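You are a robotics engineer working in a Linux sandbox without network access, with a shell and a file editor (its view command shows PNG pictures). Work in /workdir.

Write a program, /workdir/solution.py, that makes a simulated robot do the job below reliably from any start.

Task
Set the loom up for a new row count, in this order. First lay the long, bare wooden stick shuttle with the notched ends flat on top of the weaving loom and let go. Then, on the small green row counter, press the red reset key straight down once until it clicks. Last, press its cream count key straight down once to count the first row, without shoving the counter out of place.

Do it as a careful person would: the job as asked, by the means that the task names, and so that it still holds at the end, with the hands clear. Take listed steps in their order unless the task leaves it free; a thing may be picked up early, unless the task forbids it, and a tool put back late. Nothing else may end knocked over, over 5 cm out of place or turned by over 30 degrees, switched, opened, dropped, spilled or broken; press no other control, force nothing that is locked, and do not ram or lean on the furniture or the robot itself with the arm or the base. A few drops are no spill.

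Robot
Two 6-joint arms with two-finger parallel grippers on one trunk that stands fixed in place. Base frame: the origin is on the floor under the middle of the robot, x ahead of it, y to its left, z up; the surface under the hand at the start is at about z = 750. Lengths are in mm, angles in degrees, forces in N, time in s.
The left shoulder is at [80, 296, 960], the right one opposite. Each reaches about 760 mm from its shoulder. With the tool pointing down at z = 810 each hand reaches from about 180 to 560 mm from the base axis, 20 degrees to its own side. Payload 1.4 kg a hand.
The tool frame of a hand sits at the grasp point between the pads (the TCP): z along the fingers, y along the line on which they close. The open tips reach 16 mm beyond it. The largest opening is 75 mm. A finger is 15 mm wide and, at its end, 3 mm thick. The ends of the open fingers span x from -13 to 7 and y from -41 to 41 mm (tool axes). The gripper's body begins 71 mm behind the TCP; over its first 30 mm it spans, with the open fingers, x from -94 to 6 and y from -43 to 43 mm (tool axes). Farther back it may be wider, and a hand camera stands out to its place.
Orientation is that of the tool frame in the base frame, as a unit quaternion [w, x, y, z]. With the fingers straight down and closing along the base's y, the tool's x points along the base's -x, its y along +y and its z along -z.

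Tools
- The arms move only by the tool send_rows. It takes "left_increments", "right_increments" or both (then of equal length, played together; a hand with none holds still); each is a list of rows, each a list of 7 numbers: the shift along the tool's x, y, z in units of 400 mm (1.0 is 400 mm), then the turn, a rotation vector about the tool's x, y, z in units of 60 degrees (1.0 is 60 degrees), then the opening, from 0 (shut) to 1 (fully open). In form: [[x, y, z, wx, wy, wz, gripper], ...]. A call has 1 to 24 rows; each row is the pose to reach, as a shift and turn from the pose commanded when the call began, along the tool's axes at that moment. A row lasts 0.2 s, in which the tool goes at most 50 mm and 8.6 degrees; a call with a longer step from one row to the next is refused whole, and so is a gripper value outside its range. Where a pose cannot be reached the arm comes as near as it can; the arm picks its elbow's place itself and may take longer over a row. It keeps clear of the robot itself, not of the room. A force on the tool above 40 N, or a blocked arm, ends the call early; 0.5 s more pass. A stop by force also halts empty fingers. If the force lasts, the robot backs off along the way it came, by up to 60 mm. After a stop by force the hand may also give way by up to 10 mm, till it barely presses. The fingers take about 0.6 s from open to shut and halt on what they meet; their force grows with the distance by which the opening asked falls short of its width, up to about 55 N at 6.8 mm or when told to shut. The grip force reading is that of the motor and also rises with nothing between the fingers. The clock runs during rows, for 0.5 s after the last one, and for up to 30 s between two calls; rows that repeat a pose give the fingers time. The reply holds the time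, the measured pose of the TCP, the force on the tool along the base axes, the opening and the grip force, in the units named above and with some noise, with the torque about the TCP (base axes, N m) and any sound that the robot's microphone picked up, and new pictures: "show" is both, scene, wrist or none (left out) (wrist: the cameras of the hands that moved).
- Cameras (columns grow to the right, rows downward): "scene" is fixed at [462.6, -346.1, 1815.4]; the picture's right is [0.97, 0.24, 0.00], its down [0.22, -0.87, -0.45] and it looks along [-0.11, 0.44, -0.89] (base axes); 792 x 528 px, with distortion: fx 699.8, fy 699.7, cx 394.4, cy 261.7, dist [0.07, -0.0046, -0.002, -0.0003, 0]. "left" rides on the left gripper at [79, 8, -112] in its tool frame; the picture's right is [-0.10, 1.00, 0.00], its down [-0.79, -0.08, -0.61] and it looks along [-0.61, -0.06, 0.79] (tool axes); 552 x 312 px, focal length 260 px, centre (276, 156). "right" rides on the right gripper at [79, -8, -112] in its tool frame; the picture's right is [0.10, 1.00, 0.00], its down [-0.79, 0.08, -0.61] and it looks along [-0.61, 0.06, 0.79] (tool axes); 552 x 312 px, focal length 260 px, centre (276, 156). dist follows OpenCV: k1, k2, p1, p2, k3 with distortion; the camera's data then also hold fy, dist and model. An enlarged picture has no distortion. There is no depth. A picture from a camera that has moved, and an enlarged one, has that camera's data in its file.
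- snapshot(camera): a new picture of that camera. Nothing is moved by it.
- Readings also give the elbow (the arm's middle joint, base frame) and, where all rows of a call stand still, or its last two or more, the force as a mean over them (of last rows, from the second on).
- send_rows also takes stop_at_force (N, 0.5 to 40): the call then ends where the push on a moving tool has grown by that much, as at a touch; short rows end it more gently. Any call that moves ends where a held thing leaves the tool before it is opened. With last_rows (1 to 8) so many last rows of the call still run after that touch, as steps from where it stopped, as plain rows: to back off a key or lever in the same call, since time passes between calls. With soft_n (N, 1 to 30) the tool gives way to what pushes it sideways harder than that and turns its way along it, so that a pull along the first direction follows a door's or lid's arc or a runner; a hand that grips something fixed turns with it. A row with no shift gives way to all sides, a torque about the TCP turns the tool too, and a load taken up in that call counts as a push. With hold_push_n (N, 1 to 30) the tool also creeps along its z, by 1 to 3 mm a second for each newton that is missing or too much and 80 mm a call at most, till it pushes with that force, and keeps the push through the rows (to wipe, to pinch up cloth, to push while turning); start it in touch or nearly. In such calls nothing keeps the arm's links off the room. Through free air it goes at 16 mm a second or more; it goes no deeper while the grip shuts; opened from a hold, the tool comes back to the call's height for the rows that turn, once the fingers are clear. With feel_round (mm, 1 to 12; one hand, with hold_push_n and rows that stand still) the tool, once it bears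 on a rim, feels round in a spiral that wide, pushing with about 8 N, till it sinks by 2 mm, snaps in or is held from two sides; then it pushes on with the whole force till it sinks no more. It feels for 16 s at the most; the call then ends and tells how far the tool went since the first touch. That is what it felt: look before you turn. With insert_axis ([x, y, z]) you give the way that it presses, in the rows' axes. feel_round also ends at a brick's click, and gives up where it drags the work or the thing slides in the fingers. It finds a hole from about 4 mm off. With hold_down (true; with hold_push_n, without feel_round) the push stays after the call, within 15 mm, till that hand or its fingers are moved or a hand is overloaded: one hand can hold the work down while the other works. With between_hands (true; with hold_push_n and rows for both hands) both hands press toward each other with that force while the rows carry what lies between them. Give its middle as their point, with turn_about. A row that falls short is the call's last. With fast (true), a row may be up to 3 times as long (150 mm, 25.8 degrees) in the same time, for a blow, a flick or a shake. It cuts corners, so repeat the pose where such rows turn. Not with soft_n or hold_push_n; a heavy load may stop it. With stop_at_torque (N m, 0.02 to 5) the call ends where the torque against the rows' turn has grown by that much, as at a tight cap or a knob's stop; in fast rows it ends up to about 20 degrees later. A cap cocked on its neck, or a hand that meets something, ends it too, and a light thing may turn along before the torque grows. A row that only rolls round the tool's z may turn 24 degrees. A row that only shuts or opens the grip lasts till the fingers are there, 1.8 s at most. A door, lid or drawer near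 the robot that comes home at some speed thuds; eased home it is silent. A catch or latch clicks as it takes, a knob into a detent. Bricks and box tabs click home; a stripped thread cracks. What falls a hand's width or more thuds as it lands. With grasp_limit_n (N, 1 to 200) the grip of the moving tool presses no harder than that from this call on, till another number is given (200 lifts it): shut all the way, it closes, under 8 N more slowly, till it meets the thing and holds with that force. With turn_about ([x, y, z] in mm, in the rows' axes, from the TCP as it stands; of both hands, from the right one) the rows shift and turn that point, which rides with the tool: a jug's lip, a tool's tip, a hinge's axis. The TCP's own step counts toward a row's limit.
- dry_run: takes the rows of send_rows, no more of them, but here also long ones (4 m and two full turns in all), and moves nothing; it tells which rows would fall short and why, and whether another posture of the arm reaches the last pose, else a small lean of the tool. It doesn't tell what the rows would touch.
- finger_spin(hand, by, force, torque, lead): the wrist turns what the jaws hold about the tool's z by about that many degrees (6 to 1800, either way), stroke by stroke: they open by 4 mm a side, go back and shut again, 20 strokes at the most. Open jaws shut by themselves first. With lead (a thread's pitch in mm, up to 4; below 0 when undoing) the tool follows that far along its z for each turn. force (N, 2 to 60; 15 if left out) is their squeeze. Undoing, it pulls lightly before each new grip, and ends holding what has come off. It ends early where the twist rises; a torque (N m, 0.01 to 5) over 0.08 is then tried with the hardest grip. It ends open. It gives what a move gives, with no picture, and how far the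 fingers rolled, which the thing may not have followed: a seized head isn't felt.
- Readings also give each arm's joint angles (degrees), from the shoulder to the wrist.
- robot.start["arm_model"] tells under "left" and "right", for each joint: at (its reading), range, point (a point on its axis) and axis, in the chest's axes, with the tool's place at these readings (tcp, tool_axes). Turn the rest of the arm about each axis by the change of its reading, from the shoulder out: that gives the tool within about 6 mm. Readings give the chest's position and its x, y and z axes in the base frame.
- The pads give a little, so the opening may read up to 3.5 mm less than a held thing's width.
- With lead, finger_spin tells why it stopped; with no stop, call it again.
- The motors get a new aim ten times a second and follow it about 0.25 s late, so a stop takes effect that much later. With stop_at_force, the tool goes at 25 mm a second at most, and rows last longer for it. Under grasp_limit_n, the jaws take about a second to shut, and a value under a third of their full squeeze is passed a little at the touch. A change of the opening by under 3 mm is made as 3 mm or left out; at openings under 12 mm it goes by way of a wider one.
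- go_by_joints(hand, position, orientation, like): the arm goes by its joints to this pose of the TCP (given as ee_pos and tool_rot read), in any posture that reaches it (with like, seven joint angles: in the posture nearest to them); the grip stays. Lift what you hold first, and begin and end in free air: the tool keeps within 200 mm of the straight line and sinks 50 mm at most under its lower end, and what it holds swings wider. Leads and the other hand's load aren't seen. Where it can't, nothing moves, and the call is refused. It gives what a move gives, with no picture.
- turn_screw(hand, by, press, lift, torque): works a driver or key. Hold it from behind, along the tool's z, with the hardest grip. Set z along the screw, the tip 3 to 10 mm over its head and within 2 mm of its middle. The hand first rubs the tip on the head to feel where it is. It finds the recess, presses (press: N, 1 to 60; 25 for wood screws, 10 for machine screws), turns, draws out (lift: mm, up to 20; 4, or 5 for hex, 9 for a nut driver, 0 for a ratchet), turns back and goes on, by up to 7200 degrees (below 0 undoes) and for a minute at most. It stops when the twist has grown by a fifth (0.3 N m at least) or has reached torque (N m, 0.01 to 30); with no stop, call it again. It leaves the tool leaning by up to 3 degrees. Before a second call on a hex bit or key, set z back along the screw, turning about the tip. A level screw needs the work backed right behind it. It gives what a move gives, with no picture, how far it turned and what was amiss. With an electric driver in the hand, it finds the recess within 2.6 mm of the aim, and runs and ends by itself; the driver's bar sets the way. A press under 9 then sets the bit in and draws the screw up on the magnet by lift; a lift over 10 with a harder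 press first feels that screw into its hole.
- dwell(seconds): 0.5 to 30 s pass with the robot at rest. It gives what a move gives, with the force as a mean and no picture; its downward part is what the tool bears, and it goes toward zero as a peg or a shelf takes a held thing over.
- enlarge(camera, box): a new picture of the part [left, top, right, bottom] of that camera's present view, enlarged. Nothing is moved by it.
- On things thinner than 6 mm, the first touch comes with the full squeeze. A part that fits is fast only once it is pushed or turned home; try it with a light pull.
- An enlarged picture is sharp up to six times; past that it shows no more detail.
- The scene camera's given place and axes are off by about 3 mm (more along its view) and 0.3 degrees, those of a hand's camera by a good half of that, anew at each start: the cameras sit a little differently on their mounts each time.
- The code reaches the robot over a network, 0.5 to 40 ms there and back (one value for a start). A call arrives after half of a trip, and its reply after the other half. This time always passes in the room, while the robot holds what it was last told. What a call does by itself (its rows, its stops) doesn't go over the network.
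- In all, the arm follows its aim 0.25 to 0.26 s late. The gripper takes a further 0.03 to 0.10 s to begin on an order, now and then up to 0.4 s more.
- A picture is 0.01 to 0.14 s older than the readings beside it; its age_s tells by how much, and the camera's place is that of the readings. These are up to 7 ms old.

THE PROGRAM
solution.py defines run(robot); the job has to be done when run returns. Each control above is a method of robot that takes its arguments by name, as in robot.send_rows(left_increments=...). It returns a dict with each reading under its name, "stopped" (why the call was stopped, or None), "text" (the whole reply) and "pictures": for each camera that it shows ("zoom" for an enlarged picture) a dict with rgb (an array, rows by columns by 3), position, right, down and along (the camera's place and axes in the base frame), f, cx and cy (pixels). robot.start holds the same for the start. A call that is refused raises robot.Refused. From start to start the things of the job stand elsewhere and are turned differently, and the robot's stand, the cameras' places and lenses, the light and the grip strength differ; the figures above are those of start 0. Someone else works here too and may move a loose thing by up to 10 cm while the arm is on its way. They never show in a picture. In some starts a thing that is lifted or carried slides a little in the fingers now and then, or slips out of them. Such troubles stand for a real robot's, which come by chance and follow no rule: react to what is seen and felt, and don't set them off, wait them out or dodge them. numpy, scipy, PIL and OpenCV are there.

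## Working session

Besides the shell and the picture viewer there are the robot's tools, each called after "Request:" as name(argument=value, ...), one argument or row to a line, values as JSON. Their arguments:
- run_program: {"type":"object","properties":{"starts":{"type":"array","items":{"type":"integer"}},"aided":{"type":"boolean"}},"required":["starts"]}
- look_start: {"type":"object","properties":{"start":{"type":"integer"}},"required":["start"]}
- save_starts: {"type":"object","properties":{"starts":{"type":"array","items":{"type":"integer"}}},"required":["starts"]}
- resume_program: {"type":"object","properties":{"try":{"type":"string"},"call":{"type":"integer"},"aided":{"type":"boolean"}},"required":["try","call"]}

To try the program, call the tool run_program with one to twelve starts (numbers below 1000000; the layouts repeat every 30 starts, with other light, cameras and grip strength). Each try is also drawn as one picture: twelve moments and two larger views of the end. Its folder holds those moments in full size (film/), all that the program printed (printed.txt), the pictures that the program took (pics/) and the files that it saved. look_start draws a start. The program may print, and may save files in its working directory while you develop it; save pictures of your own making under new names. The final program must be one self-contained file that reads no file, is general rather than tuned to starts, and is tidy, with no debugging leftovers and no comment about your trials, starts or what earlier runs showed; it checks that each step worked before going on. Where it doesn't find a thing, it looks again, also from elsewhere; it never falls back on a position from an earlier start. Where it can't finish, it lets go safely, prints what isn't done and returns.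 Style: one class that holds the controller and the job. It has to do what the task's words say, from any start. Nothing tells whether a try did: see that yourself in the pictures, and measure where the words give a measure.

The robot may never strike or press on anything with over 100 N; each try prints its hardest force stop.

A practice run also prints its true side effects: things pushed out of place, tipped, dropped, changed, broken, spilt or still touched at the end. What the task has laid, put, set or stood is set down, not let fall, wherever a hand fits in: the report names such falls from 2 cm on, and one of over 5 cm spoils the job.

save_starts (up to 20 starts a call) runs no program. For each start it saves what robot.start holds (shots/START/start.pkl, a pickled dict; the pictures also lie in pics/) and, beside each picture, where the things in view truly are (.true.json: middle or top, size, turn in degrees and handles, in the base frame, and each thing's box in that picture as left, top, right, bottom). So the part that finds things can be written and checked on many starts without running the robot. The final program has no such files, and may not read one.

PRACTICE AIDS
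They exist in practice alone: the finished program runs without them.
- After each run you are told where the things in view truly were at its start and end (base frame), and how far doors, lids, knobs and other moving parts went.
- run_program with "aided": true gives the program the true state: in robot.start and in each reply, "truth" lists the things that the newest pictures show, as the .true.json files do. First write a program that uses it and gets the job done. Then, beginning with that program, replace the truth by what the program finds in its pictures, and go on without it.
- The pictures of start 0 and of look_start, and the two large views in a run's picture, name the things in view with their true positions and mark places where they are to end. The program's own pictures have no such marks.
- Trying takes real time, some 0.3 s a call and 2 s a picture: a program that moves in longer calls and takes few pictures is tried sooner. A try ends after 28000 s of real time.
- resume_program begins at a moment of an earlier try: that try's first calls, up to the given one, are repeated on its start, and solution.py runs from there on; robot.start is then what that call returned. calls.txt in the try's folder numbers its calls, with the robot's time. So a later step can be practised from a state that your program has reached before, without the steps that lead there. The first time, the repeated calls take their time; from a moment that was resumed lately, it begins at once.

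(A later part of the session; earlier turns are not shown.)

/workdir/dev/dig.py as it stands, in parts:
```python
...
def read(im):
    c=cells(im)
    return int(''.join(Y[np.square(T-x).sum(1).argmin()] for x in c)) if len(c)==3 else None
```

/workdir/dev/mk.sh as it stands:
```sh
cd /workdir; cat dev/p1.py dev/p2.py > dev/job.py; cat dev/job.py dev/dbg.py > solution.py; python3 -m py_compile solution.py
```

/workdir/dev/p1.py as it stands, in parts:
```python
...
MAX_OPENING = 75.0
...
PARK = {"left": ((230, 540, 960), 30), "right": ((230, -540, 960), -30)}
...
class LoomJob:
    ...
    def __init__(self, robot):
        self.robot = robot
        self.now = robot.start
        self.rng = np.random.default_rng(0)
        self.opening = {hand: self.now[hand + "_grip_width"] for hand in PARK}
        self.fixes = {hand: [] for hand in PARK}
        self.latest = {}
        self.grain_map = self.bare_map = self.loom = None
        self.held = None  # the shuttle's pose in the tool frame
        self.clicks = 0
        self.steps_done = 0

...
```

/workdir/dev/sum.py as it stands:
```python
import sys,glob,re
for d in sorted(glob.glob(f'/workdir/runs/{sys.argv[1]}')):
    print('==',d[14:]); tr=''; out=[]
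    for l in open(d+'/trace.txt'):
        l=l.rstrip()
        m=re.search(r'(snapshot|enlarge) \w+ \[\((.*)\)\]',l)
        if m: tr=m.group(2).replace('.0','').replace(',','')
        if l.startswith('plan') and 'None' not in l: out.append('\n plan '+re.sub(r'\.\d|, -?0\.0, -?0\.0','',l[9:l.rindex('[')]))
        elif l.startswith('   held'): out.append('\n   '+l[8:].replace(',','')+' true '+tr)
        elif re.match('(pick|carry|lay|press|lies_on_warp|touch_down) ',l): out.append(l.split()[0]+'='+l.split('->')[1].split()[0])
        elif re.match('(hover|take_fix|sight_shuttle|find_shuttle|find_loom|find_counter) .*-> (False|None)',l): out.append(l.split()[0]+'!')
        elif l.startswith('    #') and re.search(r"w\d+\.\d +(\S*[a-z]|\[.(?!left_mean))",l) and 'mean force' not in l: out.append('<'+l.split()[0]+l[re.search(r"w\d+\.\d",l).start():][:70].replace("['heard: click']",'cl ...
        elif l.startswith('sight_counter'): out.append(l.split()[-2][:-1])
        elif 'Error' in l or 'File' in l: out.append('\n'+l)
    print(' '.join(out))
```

```bash
cd /workdir; sed -n '421,$p' dev/p2.py; cat dev/dbg.py
```

```text
        views = [(view + [0, 0, up] - back * shuttle[1][:, 0], rot)
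                 for up, back in ((100, 0), (100, 30), (80, 30), (65, 30))] + [(pos + 60 * UP, rot)]
        self.travel(hand, next((v for v in views if self.bend(hand, v) > 25), views[-1]))
        shuttle = self.sight_shuttle(hand, shuttle, 6)
        if shuttle is None:
            return False
        pose = self.grip_pose(shuttle, grip)
        self.line(hand, self.raised(pose, 55))
        shuttle = self.hover(hand, pose, 26, 3) and self.sight_shuttle(hand, shuttle, 3)
        if not shuttle:
            return False
        pose = self.grip_pose(shuttle, grip)
        if not self.hover(hand, pose, 13, 2) or self.touch_down(hand, pose, 5) > 4.5:
            return False
        self.set_opening(hand, 0)
        self.held = self.undo(self.grip_pose(self.level([0, 0, 0], 0), grip))
        return self.holds(hand)

    def sight_held(self, hand):
        """Follow a swing of the shuttle between the fingers, as the hand's camera shows it."""
        expected = self.chain(self.read_pose(hand), self.held)
        pivot = self.held[1].T @ (TIP - self.held[0])
        pose, sides, _ = self.fit_shuttle(self.picture(hand), expected, [8, 1, 1.2, 0.5, 6, 0.7], pivot)
        swing = self.turn_of(expected[1].T @ pose[1])[1]
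        if sides > 0.55 and abs(swing) > 6:
            rot = self.turn([0, swing, 0])
            self.held = self.chain(self.held, (pivot - rot @ pivot, rot))

    def carry(self, hand, place):
        """Lift the shuttle and carry it level to over place. Tells whether it is still held."""
        start = self.aloft(self.chain(self.true_pose(hand), self.held))
        self.rise(hand, self.chain(start, self.undo(self.held))[0][2], 15)
        for pose in self.between(start, self.aloft(place), 3):
            if not self.holds(hand):
                return False
            self.sight_held(hand)
            self.line(hand, self.chain(pose, self.undo(self.held)), 22)
        return self.holds(hand)

    def lay(self, hand, place):
        """Set the held shuttle down flat at place and let go. Tells whether it was set down."""
        for height, within in ((18, 4), (9, 5)):
            self.sight_held(hand)
            pose = self.chain(place, self.undo(self.held))
            self.hover(hand, pose, height, within)
            if not self.holds(hand):
                return False
        if self.touch_down(hand, pose, 6) > 12 or not self.holds(hand):
            return False
        self.let_go(hand)
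        return True

    def let_go(self, hand):
        self.set_opening(hand, SHUTTLE_WIDTH + 22)
        self.rise(hand, self.true_pose(hand)[0][2] + 40, 12)

    def lies_on_warp(self, shuttle):
        (x, y, _), rot = self.chain(self.undo(self.loom), shuttle)
        x0, x1, y0, y1 = BARE_WARP
        return x0 < x < x1 and y0 + 30 < y < y1 - 30 and x + SHUTTLE_HALF * abs(rot[0, 0]) < x1 + 15

    def move_shuttle(self, shuttle, passed_over):
        """Take the shuttle to the loom or, by the right hand, into the left one's reach.

        The first passed_over places aren't used. Tells whether it was set down on the loom.
        """
        for hand, bend, most_pitch in REACHES:
            places = self.places_on_loom() if hand == "left" else self.places_on_table(shuttle)
            plan = self.plan(shuttle, hand, places[passed_over:] or places, bend, most_pitch)
            if plan is not None:
                break
        else:
            raise RuntimeError("the shuttle is out of reach")
        shuttle, grip, place = plan
        if self.pick(hand, shuttle, grip) and self.carry(hand, place) and self.lay(hand, place):
            return hand == "left"
        if self.opening[hand] == 0 and self.holds(hand) and self.carry(hand, shuttle):
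            self.lay(hand, shuttle)
        self.withdraw(hand)
        return False

    def lay_shuttle(self):
        """Bring the shuttle onto the loom's bare warp, starting over till it is seen lying there."""
        laid = False
        for attempt in range(12):
            self.survey()
            self.loom = self.look_for("loom", lambda _, cam: self.find_loom(cam))
            shuttle = self.look_for("shuttle", self.find_shuttle)
            if self.lies_on_warp(shuttle) and (laid or attempt > 7):
                return
            self.map_table([self.loom[0], shuttle[0]])
            laid = self.move_shuttle(shuttle, attempt // 4 * 2)
        raise RuntimeError("the shuttle isn't seen lying on the loom")

    # ---------------------------------------------------------------- the counter

    def key_pose(self, counter, name):
        """The TCP's pose with the shut fingers on a key, turned so that the camera clears the trunk.

        They bear on it with an edge, since their flat end makes the key chatter.
        """
        top = counter[0] + counter[1] @ [*KEYS[name][:2], KEY_HEIGHT]
        rot = self.tool_down(np.interp(counter[0][0], [190, 270], [80, 35]), 9)
        return top - rot @ (0.4 * TIP + 0.6 * TIP_EDGE), rot

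    def view_pose(self, counter, height):
        """A pose from which the hand's camera sees the whole counter."""
        pos, rot = self.key_pose(counter, "count")
        return pos + height * UP + 0.4 * (height - 40) * rot[:, 0], rot

    def sight_counter(self, hand, counter):
        """The counter's pose and its display from a close-up by the hand's camera; each may be None."""
        self.picture(hand)
        zoom = self.close_up(hand, counter[0], 45)
        counter = self.fit_counter(zoom, counter, [2.5, 2.5, 2.5, 0.3, 0.3, 1.5])
        return counter, counter and self.read_display(zoom, counter)

    def approach_counter(self, hand):
        """Bring the shut fingers over the counter. Gives its pose and display as the hand sees them."""
        for height in (85, 110, 70, 95):
            self.survey()
            counter = self.look_for("row counter", lambda _, cam: self.find_counter(cam, WORK_AREA))
            self.map_table([counter[0]])
            self.opening[hand] = 0
            self.travel(hand, self.view_pose(counter, height))
            self.take_fix(hand, self.picture(hand))
            x, y, _ = counter[0]
            counter = self.find_counter(self.corrected(hand, self.latest[hand]),
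                                        (x - 130, x + 130, y - 130, y + 130))
            counter, display = self.sight_counter(hand, counter) if counter else (None, None)
            if counter:
                return counter, display
        raise RuntimeError("the hand's camera doesn't find the row counter")

    def check_counter(self, hand, counter, wanted):
        """The counter's pose and display; unless that reads as wanted, from a second look too."""
        self.line(hand, self.view_pose(counter, 50))
        counter, display = self.sight_counter(hand, counter)
        if display == wanted:
            return counter, display
        counter, second = self.approach_counter(hand)
        return counter, second or display

    def press(self, hand, counter, name):
        """Press a key straight down in one steady stroke and lift off. Tells whether it clicked."""
        clicks = self.clicks
        self.line(hand, self.raised(self.key_pose(counter, name), 50))
        over_key = self.hover(hand, self.key_pose(counter, name), 24, 2)
        counter = over_key and self.sight_counter(hand, counter)[0]
        if counter and self.hover(hand, self.key_pose(counter, name), 8, 1.5):
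            for depth in (self.gap(hand, self.key_pose(counter, name)) + 8, 6, 6):
                if self.clicks == clicks and not self.now["stopped"]:
                    start = self.read_pose(hand)
                    self.send(hand, self.between(start, self.raised(start, -depth), round(depth / 2)))
        # As the joints' friction turns round, the hand would drag inward: lift off a little outward.
        pos, rot = self.read_pose(hand)
        self.send(hand, [(pos + height * UP + 7 * self.outward(hand), rot) for height in (48, 60)])
        return self.clicks > clicks

    def work_counter(self, hand):
        """Reset the counter and count one row, going by the clicks and by its display."""
        counter, display = self.approach_counter(hand)
        for _ in range(8):
            name, wanted = (("reset", "000"), ("count", "001"))[self.steps_done - 1]
            before, clicked = display, self.press(hand, counter, name)
            counter, display = self.check_counter(hand, counter, wanted)
            if (clicked and display in (wanted, None)) or display == wanted != before:
                self.steps_done += 1
                if self.steps_done == len(STEPS):
                    return
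            elif name == "count" and display not in ("000", None):
                print("The counter skipped a row and is set afresh.")
                self.steps_done = 1
        raise RuntimeError("the counter doesn't follow its keys")

    # ---------------------------------------------------------------- the job

    def withdraw(self, hand):
        """Set down what the hand holds and take it out of the way."""
        if self.opening[hand] == 0 and self.holds(hand):
            pos, rot = self.true_pose(hand)
            self.touch_down(hand, (np.r_[pos[:2], TABLE_Z + TIP[2]], rot), 3)
            self.let_go(hand)
        self.park(hand)

    def run(self):
        try:
            self.lay_shuttle()
            self.steps_done = 1
            self.work_counter("right")
            print("The shuttle lies on the loom and the counter is at row 1.")
        except (RuntimeError, self.robot.Refused) as trouble:
            print(f"Stopped: {trouble}. Not done: {', '.join(STEPS[self.steps_done:])}.")
        for hand in PARK:
            try:
                self.withdraw(hand)
            except (RuntimeError, self.robot.Refused) as trouble:
                print(f"The {hand} hand isn't parked: {trouble}.")


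def run(robot):
    LoomJob(robot).run()


# ======== development wrapper ========
import pickle, time, traceback
def _fmt(v):
    if isinstance(v, dict): return 'cam' if 'rgb' in v else 'reply'
    if isinstance(v, np.ndarray):
        if v.shape == (3, 3): return 'R' + str(Rotation.from_matrix(v).as_euler('ZYX', degrees=True).round(1).tolist())
        return str(v.round(1).tolist()) if v.size < 8 else 'arr'
    if isinstance(v, (tuple, list)): return '(' + ' '.join(_fmt(x) for x in v[:6]) + ')'
    if isinstance(v, float): return '%.2f' % v
    return str(v)
class _Proxy:
    def __init__(s, r, out): s.r = r; s.start = r.start; s.Refused = r.Refused; s.out = out; s.n = 0; s.log = [r.start]; s.job = None
    def __getattr__(s, name):
        f = getattr(s.r, name)
        def call(**kw):
            r = f(**kw); s.n += 1; s.log.append(r)
            if name == 'send_rows':
                h = 'left' if 'left_increments' in kw else 'right'
                extra = [l for l in r['text'].split('\n') if l.split(':')[0] not in s.start and 'allow' not in l]
                s.out.write(f"    #{s.n} t{r['time_s']} {h[0]} n{len(kw[h+'_increments'])} {r[h+'_ee_pos']} F{r[h+'_wrist_force']} w{r[h+'_grip_width']} {r['stopped'] or ''} {extra or ''}\n")
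            else:
                tr = [(t['centre'], t.get('yaw'), t.get('tilt')) for t in r.get('truth') or [] if 'long stick' in t['name']]
                s.out.write(f"    #{s.n} {name} {kw.get('camera')} {tr or ''}\n")
            return r
        return call
def run(robot):
    out = open('trace.txt', 'w'); p = _Proxy(robot, out); job = LoomJob(p); rec = []
    def wrap(name):
        f = getattr(job, name)
        def g(*a, **k):
            t = time.process_time(); r = f(*a, **k)
            if name not in ('fit_shuttle', 'fit_counter'): out.write(f"{name} {_fmt([x for x in a if not isinstance(x, dict)][:3]) if name not in ('fit_shuttle','fit_counter','match_grain','plan') else ''} -> {_fmt(r)} [{time.process_time()-t:.1f}s]\n")
            if name in ('fit_shuttle', 'fit_counter'): rec.append((name, p.n, a, r))
            if name == 'sight_held': out.write('   held ' + _fmt(job.held) + '\n')
            if name in ('take_fix',) and r: out.write('   fix ' + _fmt(job.fixes[a[0]][-1][1]) + '\n')
            return r
        setattr(job, name, g)
    for n in _TRACED:
        if hasattr(job, n): wrap(n)
    try: job.run()
    except Exception: traceback.print_exc(file=out); print(traceback.format_exc()[-300:])
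    out.close(); pickle.dump(p.log, open('log.pkl', 'wb'))
    pickle.dump([x for x in rec if x[2][0].get('dist') is None], open('fits.pkl', 'wb'))
_TRACED = 'fit_shuttle fit_counter approach_counter find_loom find_shuttle find_counter plan pick carry lay sight_shuttle sight_held sight_counter take_fix hover touch_down press lies_on_warp'.split()
```

Request:
run_program(
  starts=[52,22,21,51,3,6,5,24],
  aided=true,
)

```text
start 52: the program ran to its end; ended at 174 s after 132 calls; force stops 0; side effects: none; picture: runs/017_start52/film.png
truly, at the start (base frame, mm): long stick shuttle middle [636.0, -55.0, 753.0], turned -3.0 degrees; weaving loom middle [544.0, 244.0, 763.0], turned -14.0 degrees; row counter reset key middle [351.0, -60.0, 771.0], slid to -0.0 (shut 0.0, open 2.0); row counter count key middle [351.0, -94.0, 771.0], slid to -0.0 (shut 0.0, open 2.0); yellow weft yarn middle [377.0, 146.0, 768.0]; yellow weft yarn middle [380.0, 145.0, 768.0]; yellow weft yarn middle [403.0, 149.0, 766.0]; yellow weft yarn middle [402.0, 150.0, 766.0]; yellow weft yarn middle [388.0, 165.0, 758.0]; yellow weft yarn middle [391.0, 161.0, 759.0]; cloth beam wing nut middle [286.0, 129.0, 764.0], turned to 0.0 degrees (shut 0.0, open 180.0); white weft yarn middle [433.0, 104.0, 757.0]; white weft yarn middle [435.0, 104.0, 757.0]; copper weaving needle middle [376.0, 55.0, 753.0], turned -87.0 degrees; copper weaving needle middle [463.0, 57.0, 752.0], turned 6.0 degrees; row counter middle [340.0, -80.0, 759.0], turned 90.0 degrees
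truly, at the end (base frame, mm): long stick shuttle middle [573.0, 252.0, 774.0], turned 76.0 degrees; weaving loom middle [544.0, 244.0, 763.0], turned -14.0 degrees; row counter reset key middle [351.0, -60.0, 771.0], slid to -0.0 (shut 0.0, open 2.0); row counter count key middle [351.0, -94.0, 771.0], slid to -0.0 (shut 0.0, open 2.0); thin cream skein middle [351.0, 587.0, 763.0]; speckled white skein middle [319.0, 651.0, 771.0]; kitchen scale middle [390.0, -560.0, 759.0], turned 90.0 degrees; small green yarn ball middle [401.0, 522.0, 764.0]; pale green skein middle [363.0, 660.0, 766.0]; white skein middle [453.0, 568.0, 769.0]; small red skein middle [411.0, 663.0, 758.0]; kitchen scale tare button middle [476.0, -505.0, 769.0], slid to -0.0 (shut 0.0, open 2.0); thick straw skein middle [417.0, 694.0, 777.0]; small shuttle with beige yarn middle [404.0, -354.0, 755.0], turned -170.0 degrees; small shuttle with white yarn middle [392.0, -302.0, 755.0], turned -174.0 degrees; grey and orange skein middle [401.0, 784.0, 767.0]
truly, parts that move: row counter reset key slides from 0 (shut) to 2 (open) mm: -0 at the start, -0 to 1.5 on the way, -0 at the end; row counter count key slides from 0 (shut) to 2 (open) mm: -0 at the start, -0 to 1.5 on the way, -0 at the end; cloth beam wing nut turns from 0 (shut) to 180 (open) degrees: 0 at the start, 0 to 0 on the way, 0 at the end; kitchen scale tare button slides from 0 (shut) to 2 (open) mm: -0 at the start, -0 to -0 on the way, -0 at the end; warp beam wing nut turns from 0 (shut) to 180 (open) degrees: 0 at the start, 0 to 0 on the way, 0 at the end
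The shuttle lies on the loom and the counter is at row 1.

start 22: the program ran to its end; ended at 175 s after 136 calls; force stops 0; side effects: none; picture: runs/017_start22/film.png
truly, at the start (base frame, mm): long stick shuttle middle [636.0, -55.0, 753.0], turned -3.0 degrees; weaving loom middle [544.0, 244.0, 763.0], turned -14.0 degrees; row counter reset key middle [351.0, -60.0, 771.0], slid to -0.0 (shut 0.0, open 2.0); row counter count key middle [351.0, -94.0, 771.0], slid to -0.0 (shut 0.0, open 2.0); cloth beam wing nut middle [286.0, 129.0, 764.0], turned to 0.0 degrees (shut 0.0, open 180.0); yellow weft yarn middle [377.0, 146.0, 768.0]; yellow weft yarn middle [380.0, 145.0, 768.0]; yellow weft yarn middle [403.0, 149.0, 766.0]; yellow weft yarn middle [402.0, 150.0, 766.0]; yellow weft yarn middle [388.0, 165.0, 758.0]; yellow weft yarn middle [391.0, 161.0, 759.0]; copper weaving needle middle [376.0, 55.0, 753.0], turned -87.0 degrees; white weft yarn middle [433.0, 104.0, 757.0]; white weft yarn middle [435.0, 104.0, 757.0]; kitchen scale middle [390.0, -560.0, 759.0], turned 90.0 degrees; small shuttle with beige yarn middle [404.0, -354.0, 755.0], turned -170.0 degrees
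truly, at the end (base frame, mm): long stick shuttle middle [568.0, 251.0, 774.0], turned 75.0 degrees; weaving loom middle [544.0, 244.0, 763.0], turned -14.0 degrees; row counter reset key middle [351.0, -60.0, 771.0], slid to -0.0 (shut 0.0, open 2.0); row counter count key middle [351.0, -94.0, 771.0], slid to -0.0 (shut 0.0, open 2.0); speckled white skein middle [319.0, 651.0, 771.0]; thin cream skein middle [351.0, 587.0, 763.0]; kitchen scale middle [390.0, -560.0, 759.0], turned 90.0 degrees; small green yarn ball middle [401.0, 522.0, 764.0]; pale green skein middle [363.0, 660.0, 766.0]; white skein middle [453.0, 568.0, 769.0]; kitchen scale tare button middle [476.0, -505.0, 769.0], slid to -0.0 (shut 0.0, open 2.0); thick straw skein middle [417.0, 694.0, 777.0]; small shuttle with beige yarn middle [404.0, -354.0, 755.0], turned -170.0 degrees; small shuttle with white yarn middle [392.0, -302.0, 755.0], turned -174.0 degrees; knot of waste yarn middle [515.0, -383.0, 758.0]; small shuttle with yellow yarn middle [380.0, -250.0, 755.0], turned -178.0 degrees
truly, parts that move: row counter reset key slides from 0 (shut) to 2 (open) mm: -0 at the start, -0 to 1.5 on the way, -0 at the end; row counter count key slides from 0 (shut) to 2 (open) mm: -0 at the start, -0 to 1.5 on the way, -0 at the end; cloth beam wing nut turns from 0 (shut) to 180 (open) degrees: 0 at the start, 0 to 0 on the way, 0 at the end; kitchen scale tare button slides from 0 (shut) to 2 (open) mm: -0 at the start, -0 to -0 on the way, -0 at the end; warp beam wing nut turns from 0 (shut) to 180 (open) degrees: 0 at the start, 0 to 0 on the way, 0 at the end
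The shuttle lies on the loom and the counter is at row 1.

start 21: the program ran to its end; ended at 119 s after 91 calls; force stops 0; side effects: none; picture: runs/017_start21/film.png
truly, at the start (base frame, mm): long stick shuttle middle [597.0, -35.0, 753.0], turned -169.0 degrees; weaving loom middle [494.0, 244.0, 763.0], turned -14.0 degrees; row counter reset key middle [301.0, -60.0, 771.0], slid to -0.0 (shut 0.0, open 2.0); row counter count key middle [301.0, -94.0, 771.0], slid to -0.0 (shut 0.0, open 2.0); yellow weft yarn middle [353.0, 149.0, 766.0]; yellow weft yarn middle [352.0, 150.0, 766.0]; yellow weft yarn middle [330.0, 145.0, 768.0]; yellow weft yarn middle [327.0, 146.0, 768.0]; yellow weft yarn middle [341.0, 161.0, 759.0]; yellow weft yarn middle [338.0, 165.0, 758.0]; white weft yarn middle [383.0, 104.0, 757.0]; white weft yarn middle [385.0, 105.0, 757.0]; copper weaving needle middle [326.0, 55.0, 753.0], turned -87.0 degrees; copper weaving needle middle [413.0, 57.0, 752.0], turned 6.0 degrees; cloth beam wing nut middle [236.0, 129.0, 764.0], turned to 0.0 degrees (shut 0.0, open 180.0); warp thread middle [550.0, 162.0, 773.0]
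truly, at the end (base frame, mm): long stick shuttle middle [519.0, 251.0, 774.0], turned -104.0 degrees; weaving loom middle [494.0, 244.0, 763.0], turned -14.0 degrees; row counter reset key middle [301.0, -60.0, 771.0], slid to -0.0 (shut 0.0, open 2.0); row counter count key middle [301.0, -94.0, 771.0], slid to -0.0 (shut 0.0, open 2.0); thin cream skein middle [300.0, 587.0, 763.0]; speckled white skein middle [269.0, 651.0, 771.0]; kitchen scale middle [340.0, -560.0, 759.0], turned 90.0 degrees; small green yarn ball middle [351.0, 523.0, 764.0]; pale green skein middle [313.0, 660.0, 766.0]; white skein middle [403.0, 568.0, 769.0]; kitchen scale tare button middle [426.0, -505.0, 769.0], slid to -0.0 (shut 0.0, open 2.0); thick straw skein middle [367.0, 695.0, 777.0]; small shuttle with beige yarn middle [354.0, -354.0, 755.0], turned -170.0 degrees; small shuttle with white yarn middle [342.0, -302.0, 755.0], turned -174.0 degrees; knot of waste yarn middle [466.0, -383.0, 758.0]; rubber stamp middle [540.0, -490.0, 789.0], turned 95.0 degrees
truly, parts that move: row counter reset key slides from 0 (shut) to 2 (open) mm: -0 at the start, -0 to 1.5 on the way, -0 at the end; row counter count key slides from 0 (shut) to 2 (open) mm: -0 at the start, -0 to 1.5 on the way, -0 at the end; cloth beam wing nut turns from 0 (shut) to 180 (open) degrees: 0 at the start, 0 to 0 on the way, 0 at the end; kitchen scale tare button slides from 0 (shut) to 2 (open) mm: -0 at the start, -0 to -0 on the way, -0 at the end; warp beam wing nut turns from 0 (shut) to 180 (open) degrees: 0 at the start, 0 to 0 on the way, 0 at the end
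The shuttle lies on the loom and the counter is at row 1.

start 51: the program ran to its end; ended at 234 s after 142 calls; force stops 0; side effects: none; picture: runs/017_start51/film.png
truly, at the start (base frame, mm): long stick shuttle middle [597.0, -35.0, 753.0], turned -169.0 degrees; weaving loom middle [494.0, 244.0, 763.0], turned -14.0 degrees; row counter reset key middle [301.0, -60.0, 771.0], slid to -0.0 (shut 0.0, open 2.0); row counter count key middle [301.0, -94.0, 771.0], slid to -0.0 (shut 0.0, open 2.0); yellow weft yarn middle [353.0, 149.0, 766.0]; yellow weft yarn middle [330.0, 145.0, 768.0]; yellow weft yarn middle [327.0, 146.0, 768.0]; yellow weft yarn middle [352.0, 150.0, 766.0]; yellow weft yarn middle [341.0, 161.0, 759.0]; yellow weft yarn middle [338.0, 165.0, 758.0]; white weft yarn middle [383.0, 104.0, 757.0]; white weft yarn middle [385.0, 104.0, 757.0]; cloth beam wing nut middle [236.0, 129.0, 764.0], turned to 0.0 degrees (shut 0.0, open 180.0); row counter middle [290.0, -80.0, 759.0], turned 90.0 degrees; copper weaving needle middle [326.0, 55.0, 753.0], turned -87.0 degrees; copper weaving needle middle [413.0, 57.0, 752.0], turned 6.0 degrees
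truly, at the end (base frame, mm): long stick shuttle middle [522.0, 255.0, 774.0], turned -105.0 degrees; weaving loom middle [494.0, 244.0, 763.0], turned -14.0 degrees; row counter reset key middle [300.0, -61.0, 771.0], slid to -0.0 (shut 0.0, open 2.0); row counter count key middle [300.0, -95.0, 771.0], slid to -0.0 (shut 0.0, open 2.0); thin cream skein middle [301.0, 587.0, 763.0]; kitchen scale middle [340.0, -560.0, 759.0], turned 90.0 degrees; kitchen scale tare button middle [426.0, -505.0, 769.0], slid to -0.0 (shut 0.0, open 2.0); small shuttle with beige yarn middle [354.0, -354.0, 755.0], turned -170.0 degrees; small shuttle with white yarn middle [342.0, -302.0, 755.0], turned -174.0 degrees; knot of waste yarn middle [465.0, -383.0, 758.0]; rubber stamp middle [540.0, -490.0, 789.0], turned 95.0 degrees; small shuttle with yellow yarn middle [330.0, -250.0, 755.0], turned -178.0 degrees; ink pad middle [570.0, -610.0, 758.0], turned 90.0 degrees; pencil middle [550.0, -335.0, 754.0], turned 175.0 degrees; yellow weft yarn middle [338.0, 165.0, 758.0]
truly, parts that move: row counter reset key slides from 0 (shut) to 2 (open) mm: -0 at the start, -0 to 1.5 on the way, -0 at the end; row counter count key slides from 0 (shut) to 2 (open) mm: -0 at the start, -0 to 1.5 on the way, -0 at the end; cloth beam wing nut turns from 0 (shut) to 180 (open) degrees: 0 at the start, 0 to 0 on the way, 0 at the end; kitchen scale tare button slides from 0 (shut) to 2 (open) mm: -0 at the start, -0 to -0 on the way, -0 at the end; warp beam wing nut turns from 0 (shut) to 180 (open) degrees: 0 at the start, 0 to 0 on the way, 0 at the end
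The shuttle lies on the loom and the counter is at row 1.

start 3: the program ran to its end; ended at 164 s after 120 calls; force stops 0; side effects: none; picture: runs/017_start3/film.png
truly, at the start (base frame, mm): long stick shuttle middle [616.0, -43.0, 753.0], turned 171.0 degrees; weaving loom middle [494.0, 244.0, 763.0], turned -14.0 degrees; row counter reset key middle [301.0, -60.0, 771.0], slid to -0.0 (shut 0.0, open 2.0); row counter count key middle [301.0, -94.0, 771.0], slid to -0.0 (shut 0.0, open 2.0); small shuttle with yellow yarn middle [330.0, -250.0, 755.0], turned -178.0 degrees; yellow weft yarn middle [327.0, 146.0, 768.0]; yellow weft yarn middle [330.0, 145.0, 768.0]; yellow weft yarn middle [353.0, 149.0, 766.0]; yellow weft yarn middle [352.0, 150.0, 766.0]; yellow weft yarn middle [338.0, 165.0, 758.0]; yellow weft yarn middle [341.0, 161.0, 759.0]; small shuttle with white yarn middle [342.0, -302.0, 755.0], turned -174.0 degrees; long silver weaving needle middle [510.0, -175.0, 752.0], turned 90.0 degrees; white weft yarn middle [383.0, 104.0, 757.0]; white weft yarn middle [385.0, 104.0, 757.0]; row counter middle [290.0, -80.0, 759.0], turned 90.0 degrees
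truly, at the end (base frame, mm): long stick shuttle middle [512.0, 237.0, 774.0], turned -104.0 degrees; weaving loom middle [494.0, 244.0, 763.0], turned -14.0 degrees; row counter reset key middle [301.0, -60.0, 771.0], slid to -0.0 (shut 0.0, open 2.0); row counter count key middle [301.0, -94.0, 771.0], slid to -0.0 (shut 0.0, open 2.0); thin cream skein middle [301.0, 587.0, 763.0]; speckled white skein middle [269.0, 651.0, 771.0]; kitchen scale middle [340.0, -560.0, 759.0], turned 90.0 degrees; small green yarn ball middle [351.0, 522.0, 764.0]; pale green skein middle [313.0, 660.0, 766.0]; white skein middle [403.0, 568.0, 769.0]; small red skein middle [361.0, 663.0, 758.0]; kitchen scale tare button middle [426.0, -505.0, 769.0], slid to -0.0 (shut 0.0, open 2.0); thick straw skein middle [367.0, 694.0, 777.0]; small shuttle with beige yarn middle [354.0, -354.0, 755.0], turned -170.0 degrees; small shuttle with white yarn middle [342.0, -302.0, 755.0], turned -174.0 degrees; grey and orange skein middle [351.0, 784.0, 767.0]
truly, parts that move: row counter reset key slides from 0 (shut) to 2 (open) mm: -0 at the start, -0 to 1.5 on the way, -0 at the end; row counter count key slides from 0 (shut) to 2 (open) mm: -0 at the start, -0 to 1.5 on the way, -0 at the end; kitchen scale tare button slides from 0 (shut) to 2 (open) mm: -0 at the start, -0 to -0 on the way, -0 at the end; warp beam wing nut turns from 0 (shut) to 180 (open) degrees: 0 at the start, 0 to 0 on the way, 0 at the end; cloth beam wing nut turns from 0 (shut) to 180 (open) degrees: 0 at the start, 0 to 0 on the way, 0 at the end
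The shuttle lies on the loom and the counter is at row 1.

start 6: the program ran to its end; ended at 125 s after 93 calls; force stops 0; side effects: none; picture: runs/017_start6/film.png
truly, at the start (base frame, mm): long stick shuttle middle [415.0, -51.0, 753.0], turned 10.0 degrees; weaving loom middle [444.0, 244.0, 763.0], turned -14.0 degrees; row counter reset key middle [251.0, -60.0, 771.0], slid to -0.0 (shut 0.0, open 2.0); row counter count key middle [251.0, -94.0, 771.0], slid to -0.0 (shut 0.0, open 2.0); long silver weaving needle middle [460.0, -175.0, 752.0], turned 90.0 degrees; small shuttle with yellow yarn middle [280.0, -250.0, 755.0], turned -178.0 degrees; row counter middle [240.0, -80.0, 759.0], turned 90.0 degrees; yellow weft yarn middle [277.0, 146.0, 768.0]; yellow weft yarn middle [280.0, 145.0, 768.0]; small shuttle with white yarn middle [292.0, -302.0, 755.0], turned -174.0 degrees; yellow weft yarn middle [303.0, 149.0, 766.0]; yellow weft yarn middle [302.0, 150.0, 766.0]; cloth beam wing nut middle [186.0, 129.0, 764.0], turned to 0.0 degrees (shut 0.0, open 180.0); yellow weft yarn middle [291.0, 161.0, 759.0]; yellow weft yarn middle [288.0, 165.0, 758.0]; white weft yarn middle [333.0, 104.0, 757.0]
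truly, at the end (base frame, mm): long stick shuttle middle [468.0, 246.0, 774.0], turned 77.0 degrees; weaving loom middle [444.0, 244.0, 763.0], turned -14.0 degrees; row counter reset key middle [251.0, -60.0, 771.0], slid to -0.0 (shut 0.0, open 2.0); row counter count key middle [251.0, -94.0, 771.0], slid to -0.0 (shut 0.0, open 2.0); small green yarn ball middle [301.0, 522.0, 764.0]; thin cream skein middle [251.0, 587.0, 763.0]; kitchen scale middle [290.0, -560.0, 759.0], turned 90.0 degrees; speckled white skein middle [219.0, 651.0, 771.0]; white skein middle [353.0, 568.0, 769.0]; pale green skein middle [263.0, 660.0, 766.0]; kitchen scale tare button middle [376.0, -505.0, 769.0], slid to -0.0 (shut 0.0, open 2.0); small red skein middle [311.0, 663.0, 758.0]; thick straw skein middle [317.0, 694.0, 777.0]; small shuttle with beige yarn middle [304.0, -354.0, 755.0], turned -170.0 degrees; knot of waste yarn middle [415.0, -383.0, 758.0]; small shuttle with white yarn middle [292.0, -302.0, 755.0], turned -174.0 degrees
truly, parts that move: row counter reset key slides from 0 (shut) to 2 (open) mm: -0 at the start, -0 to 1.5 on the way, -0 at the end; row counter count key slides from 0 (shut) to 2 (open) mm: -0 at the start, -0 to 1.5 on the way, -0 at the end; cloth beam wing nut turns from 0 (shut) to 180 (open) degrees: 0 at the start, 0 to 0 on the way, 0 at the end; kitchen scale tare button slides from 0 (shut) to 2 (open) mm: -0 at the start, -0 to -0 on the way, -0 at the end; warp beam wing nut turns from 0 (shut) to 180 (open) degrees: 0 at the start, 0 to 0 on the way, 0 at the end
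The shuttle lies on the loom and the counter is at row 1.

start 5: the program ran to its end; ended at 1 s after 3 calls; force stops 0; side effects: none; picture: runs/017_start5/film.png
truly, at the start (base frame, mm): long stick shuttle middle [566.0, -25.0, 753.0], turned 7.0 degrees; weaving loom middle [494.0, 244.0, 763.0], turned -14.0 degrees; row counter reset key middle [301.0, -60.0, 771.0], slid to -0.0 (shut 0.0, open 2.0); row counter count key middle [301.0, -94.0, 771.0], slid to -0.0 (shut 0.0, open 2.0); small shuttle with yellow yarn middle [330.0, -250.0, 755.0], turned -178.0 degrees; row counter middle [290.0, -80.0, 759.0], turned 90.0 degrees; yellow weft yarn middle [327.0, 146.0, 768.0]; yellow weft yarn middle [330.0, 145.0, 768.0]; yellow weft yarn middle [353.0, 149.0, 766.0]; yellow weft yarn middle [352.0, 150.0, 766.0]; small shuttle with white yarn middle [342.0, -302.0, 755.0], turned -174.0 degrees; long silver weaving needle middle [510.0, -175.0, 752.0], turned 90.0 degrees; cloth beam wing nut middle [236.0, 129.0, 764.0], turned to 0.0 degrees (shut 0.0, open 180.0); yellow weft yarn middle [338.0, 165.0, 758.0]; yellow weft yarn middle [341.0, 161.0, 759.0]; white weft yarn middle [383.0, 104.0, 757.0]
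truly, at the end (base frame, mm): long stick shuttle middle [566.0, -25.0, 753.0], turned 7.0 degrees; weaving loom middle [494.0, 244.0, 763.0], turned -14.0 degrees; row counter reset key middle [301.0, -60.0, 771.0], slid to -0.0 (shut 0.0, open 2.0); row counter count key middle [301.0, -94.0, 771.0], slid to -0.0 (shut 0.0, open 2.0); small shuttle with yellow yarn middle [330.0, -250.0, 755.0], turned -178.0 degrees; row counter middle [290.0, -80.0, 759.0], turned 90.0 degrees; yellow weft yarn middle [327.0, 146.0, 768.0]; yellow weft yarn middle [330.0, 145.0, 768.0]; yellow weft yarn middle [353.0, 149.0, 766.0]; yellow weft yarn middle [352.0, 150.0, 766.0]; small shuttle with white yarn middle [342.0, -302.0, 755.0], turned -174.0 degrees; long silver weaving needle middle [510.0, -175.0, 752.0], turned 90.0 degrees; cloth beam wing nut middle [236.0, 129.0, 764.0], turned to 0.0 degrees (shut 0.0, open 180.0); yellow weft yarn middle [338.0, 165.0, 758.0]; yellow weft yarn middle [341.0, 161.0, 759.0]; white weft yarn middle [383.0, 104.0, 757.0]
truly, parts that move: row counter reset key slides from 0 (shut) to 2 (open) mm: -0 at the start, -0 to -0 on the way, -0 at the end; row counter count key slides from 0 (shut) to 2 (open) mm: -0 at the start, -0 to -0 on the way, -0 at the end; cloth beam wing nut turns from 0 (shut) to 180 (open) degrees: 0 at the start, 0 to 0 on the way, 0 at the end
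Stopped: 1.0013333333333332 is not a number from 0 to 1. Not done: laying the shuttle on the loom, resetting the counter, counting the first row.
The left hand isn't parked: 1.0013333333333332 is not a number from 0 to 1.
The right hand isn't parked: 1.0013333333333332 is not a number from 0 to 1.

start 24: the program ran to its end; ended at 113 s after 88 calls; force stops 0; side effects: none; picture: runs/017_start24/film.png
truly, at the start (base frame, mm): long stick shuttle middle [560.0, -48.0, 753.0], turned -17.0 degrees; weaving loom middle [544.0, 244.0, 763.0], turned -14.0 degrees; row counter reset key middle [351.0, -60.0, 771.0], slid to -0.0 (shut 0.0, open 2.0); row counter count key middle [351.0, -94.0, 771.0], slid to -0.0 (shut 0.0, open 2.0); cloth beam wing nut middle [286.0, 129.0, 764.0], turned to 0.0 degrees (shut 0.0, open 180.0); yellow weft yarn middle [377.0, 146.0, 768.0]; yellow weft yarn middle [380.0, 145.0, 768.0]; yellow weft yarn middle [403.0, 149.0, 766.0]; yellow weft yarn middle [402.0, 150.0, 766.0]; yellow weft yarn middle [388.0, 165.0, 758.0]; yellow weft yarn middle [391.0, 161.0, 759.0]; row counter middle [340.0, -80.0, 759.0], turned 90.0 degrees; copper weaving needle middle [376.0, 55.0, 753.0], turned -87.0 degrees; white weft yarn middle [433.0, 104.0, 757.0]; white weft yarn middle [435.0, 105.0, 757.0]; small shuttle with yellow yarn middle [380.0, -250.0, 755.0], turned -178.0 degrees
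truly, at the end (base frame, mm): long stick shuttle middle [575.0, 244.0, 774.0], turned 76.0 degrees; weaving loom middle [544.0, 244.0, 763.0], turned -14.0 degrees; row counter reset key middle [351.0, -60.0, 771.0], slid to -0.0 (shut 0.0, open 2.0); row counter count key middle [350.0, -94.0, 771.0], slid to -0.0 (shut 0.0, open 2.0); thin cream skein middle [350.0, 588.0, 763.0]; speckled white skein middle [319.0, 651.0, 771.0]; small green yarn ball middle [401.0, 523.0, 764.0]; kitchen scale middle [390.0, -560.0, 759.0], turned 90.0 degrees; pale green skein middle [363.0, 660.0, 766.0]; white skein middle [453.0, 568.0, 769.0]; small red skein middle [410.0, 663.0, 758.0]; thick straw skein middle [417.0, 695.0, 777.0]; kitchen scale tare button middle [476.0, -505.0, 769.0], slid to -0.0 (shut 0.0, open 2.0); small shuttle with beige yarn middle [404.0, -354.0, 755.0], turned -170.0 degrees; small shuttle with white yarn middle [392.0, -302.0, 755.0], turned -174.0 degrees; grey and orange skein middle [401.0, 784.0, 767.0]
truly, parts that move: row counter reset key slides from 0 (shut) to 2 (open) mm: -0 at the start, -0 to 1.5 on the way, -0 at the end; row counter count key slides from 0 (shut) to 2 (open) mm: -0 at the start, -0 to 1.5 on the way, -0 at the end; cloth beam wing nut turns from 0 (shut) to 180 (open) degrees: 0 at the start, 0 to 0 on the way, 0 at the end; kitchen scale tare button slides from 0 (shut) to 2 (open) mm: -0 at the start, -0 to -0 on the way, -0 at the end; warp beam wing nut turns from 0 (shut) to 180 (open) degrees: 0 at the start, 0 to 0 on the way, 0 at the end
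The shuttle lies on the loom and the counter is at row 1.
```

```bash
cd /workdir; python3 - <<'E'
import re
s=open('dev/p1.py').read()
s=s.replace('''self.opening = {hand: self.now[hand + "_grip_width"] for hand in PARK}''','''self.opening = {hand: min(self.now[hand + "_grip_width"], MAX_OPENING) for hand in PARK}''')
open('dev/p1.py','w').write(s)
E
sh dev/mk.sh; python3 dev/sum.py '017_*' | cut -c1-300
```

```text
== 017_start21
lies_on_warp=False 
 plan (([592, -41, 757] R[10]) (95 30) ([514, 245, 778] R[75]))  touch_down=-0.44 pick=True <#27w26.1  ["left hand out of reach, approached as far as the arm can: row> <#28w26.1  ["left hand out of reach, approached as far as the arm can: row> 
   ([-80.3 0.0 57.4] R[180.0 -30.0 180.0]) true [592 -31 823] -168 2 
   ([-80.3 0.0 57.4] R[180.0 -30.0 180.0]) true [563 57 805] -148 2 
   ([-80.3 0.0 57.4] R[180.0 -30.0 180.0]) true [544 152 828] -126 2 carry=True 
   ([-80.3 0.0 57.4] R[180.0 -30.0 180.0]) true [522 252 830] -104 2 
   ([-80.3 0.0 57.4] R[180.0 -30.0 180.0]) true [518 252 792] -104 2 touch_down=-0.93 lay=True lies_on_warp=True 0?? 0?? <#71w0.0  click> press=True 000 000 <#85w0.0  click> press=True 001
== 017_start22
lies_on_warp=False 
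 plan (([632, -58, 757] R[-2]) (65 25) ([560, -20, 757] R[-10]))  touch_down=-0.59 pick=True 
   ([-56.4 0.0 37.1] R[180.0 -25.0 180.0]) true [636 -54 838] -3 1 
   ([-56.4 0.0 37.1] R[180.0 -25.0 180.0]) true [612 -41 825] -5 1 
   ([-56.4 0.0 37.1] R[180.0 -25.0 180.0]) true [585 -27 827] -8 1 carry=True 
   ([-56.4 0.0 37.1] R[180.0 -25.0 180.0]) true [561 -15 826] -11 0 
   ([-56.4 0.0 37.1] R[180.0 -25.0 180.0]) true [560 -16 771] -10 1 touch_down=0.33 lay=True lies_on_warp=False 
 plan (([558, -18, 757] R[-10]) (0 30) ([566, 248, 778] R[75]))  touch_down=0.26 pick=True 
   ([2.0 0.0 9.9] R[180.0 -30.0 180.0]) true [562 -14 834] -11 0 
   ([2.0 0.0 9.9] R[180.0 -30.0 180.0]) true [564 69 829] 17 1 
   ([2.0 0.0 9.9] R[180.0 -30.0 180.0]) true [562 161 829] 47 1 carry=True 
   ([2.0 0.0 9.9] R[180.0 -30.0 180.0]) true [571 249 842] 75 2 
   ([2.0 0.0 9.9] R[180.0 -30.0 180.0]) true [565 251 795] 75 1 touch_down=-2.55 lay=True lies_on_warp=True 0?? 0?? <#115w0.0  click> press=True 000 000 <#130w0.0  click> press=True 001
== 017_start24
lies_on_warp=False 
 plan (([563, -40, 757] R[-17]) (20 30) ([573, 259, 778] R[75]))  touch_down=2.72 pick=True 
   ([-15.3 0.0 19.9] R[180.0 -30.0 180.0]) true [562 -47 835] -17 0 
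   ([-15.3 0.0 19.9] R[180.0 -30.0 180.0]) true [561 44 824] 13 0 
   ([-15.3 0.0 19.9] R[180.0 -30.0 180.0]) true [567 145 836] 45 0 carry=True 
   ([-15.3 0.0 19.9] R[180.0 -30.0 180.0]) true [574 241 832] 76 1 
   ([-15.3 0.0 19.9] R[180.0 -30.0 180.0]) true [574 244 792] 76 0 touch_down=-1.66 lay=True lies_on_warp=True 0?? 0?? <#67w0.0  click> press=True 000 000 <#82w0.0  click> press=True 001
== 017_start3
lies_on_warp=False 
 plan (([616, -41, 757] R[-9]) (95 25) ([518, 251, 778] R[76]))  touch_down=0.25 pick=True 
   ([-83.6 0.0 49.8] R[180.0 -25.0 180.0]) true [615 -44 836] 171 0 <#28w0.0 stopped in row 1 (left hand): the held thing left the tool; the c> carry=False lies_on_warp=False 
 plan (([604, -30, 757] R[-11]) (50 30) ([518, 251, 778] R[76]))  touch_down=-0.09 pick=True 
   ([-41.3 0.0 34.9] R[180.0 -30.0 180.0]) true [601 -34 822] 169 1 
   ([-41.3 0.0 34.9] R[180.0 -30.0 180.0]) true [567 53 827] -162 1 
   ([-41.3 0.0 34.9] R[180.0 -30.0 180.0]) true [543 147 827] -133 1 carry=True 
   ([-41.3 0.0 34.9] R[180.0 -30.0 180.0]) true [513 240 829] -103 2 
   ([-41.3 0.0 34.9] R[180.0 -30.0 180.0]) true [511 240 790] -103 1 touch_down=-2.16 lay=True lies_on_warp=True 0?? 0?? <#99w0.0  click> press=True 000 000 <#114w0.0  click> press=True 001
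== 017_start5

== 017_start51
lies_on_warp=False 
 plan (([597, -38, 757] R[10]) (95 30) ([523, 249, 778] R[74]))  touch_down=0.28 pick=True <#26w0.0 stopped in row 1 (left hand): the held thing left the tool; the c> carry=False lies_on_warp=False 
 plan (([587, -34, 757] R[10]) (95 30) ([522, 249, 778] R[74]))  touch_down=2.34 pick=True 
   ([-60.7 0.0 82.9] R[180.0 -50.5 180.0]) true [582 -30 807] -168 20 
   ([-60.7 0.0 82.9] R[180.0 -50.5 180.0]) true [572 59 835] -147 3 
   ([-60.7 0.0 82.9] R[180.0 -50.5 180.0]) true [541 155 832] -126 3 carry=True 
   ([-52.3 0.0 89.7] R[180.0 -57.3 180.0]) true [521 253 822] -105 2 
   ([-52.3 0.0 89.7] R[180.0 -57.3 180.0]) true [522 256 794] -104 5 <#64w26.2  ['left hand out of reach, approached as far as the arm can: row> touch_down=-1.58 <#73w50.2  ['left hand out of reach, approached as far as the arm can: row> <#74w50.2  ['left hand out of reach, approached as far as the 
== 017_start52
lies_on_warp=False 
 plan (([632, -54, 757] R[-2]) (65 25) ([560, -20, 757] R[-10]))  touch_down=1.30 pick=True 
   ([-56.4 0.0 37.1] R[180.0 -25.0 180.0]) true [634 -55 827] -3 1 
   ([-56.4 0.0 37.1] R[180.0 -25.0 180.0]) true [612 -47 829] -6 1 
   ([-56.4 0.0 37.1] R[180.0 -25.0 180.0]) true [586 -31 827] -8 0 carry=True 
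   ([-56.4 0.0 37.1] R[180.0 -25.0 180.0]) true [560 -21 825] -11 1 
   ([-56.4 0.0 37.1] R[180.0 -25.0 180.0]) true [560 -22 769] -11 1 touch_down=1.72 lay=True lies_on_warp=False 
 plan (([559, -18, 757] R[-10, 0, -0]) (0 30) ([566, 254, 778] R[75]))  touch_down=2.25 pick=True 
   ([2.0 0.0 9.9] R[180.0 -30.0 180.0]) true [567 -20 841] -10 1 
   ([2.0 0.0 9.9] R[180.0 -30.0 180.0]) true [556 72 806] 18 3 
   ([2.0 0.0 9.9] R[180.0 -30.0 180.0]) true [566 158 825] 47 1 carry=True 
   ([2.0 0.0 9.9] R[180.0 -30.0 180.0]) true [574 249 839] 77 2 
   ([2.0 0.0 9.9] R[180.0 -30.0 180.0]) true [569 253 790] 76 1 touch_down=-1.71 lay=True lies_on_warp=True 0?? 0?? <#112w0.0  click> press=True 000 000 <#126w0.0  click> press=True 001
== 017_start6
lies_on_warp=False 
 plan (([420, -50, 757] R[10]) (0 10) ([473, 251, 778] R[75]))  touch_down=-0.18 pick=True 
   ([4.3 0.0 9.1] R[180.0 -10.0 180.0]) true [415 -49 834] 11 0 
   ([4.3 0.0 9.1] R[180.0 -10.0 180.0]) true [431 47 832] 31 1 
   ([4.3 0.0 9.1] R[180.0 -10.0 180.0]) true [451 143 831] 54 1 carry=True 
   ([4.3 0.0 9.1] R[180.0 -10.0 180.0]) true [470 241 830] 76 1 
   ([4.3 0.0 9.1] R[180.0 -10.0 180.0]) true [470 243 797] 76 1 touch_down=-7.15 lay=True find_shuttle! lies_on_warp=True 0?? 0?? <#72w0.0  click> press=True 000 000 <#87w0.0  click> press=True 001
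```

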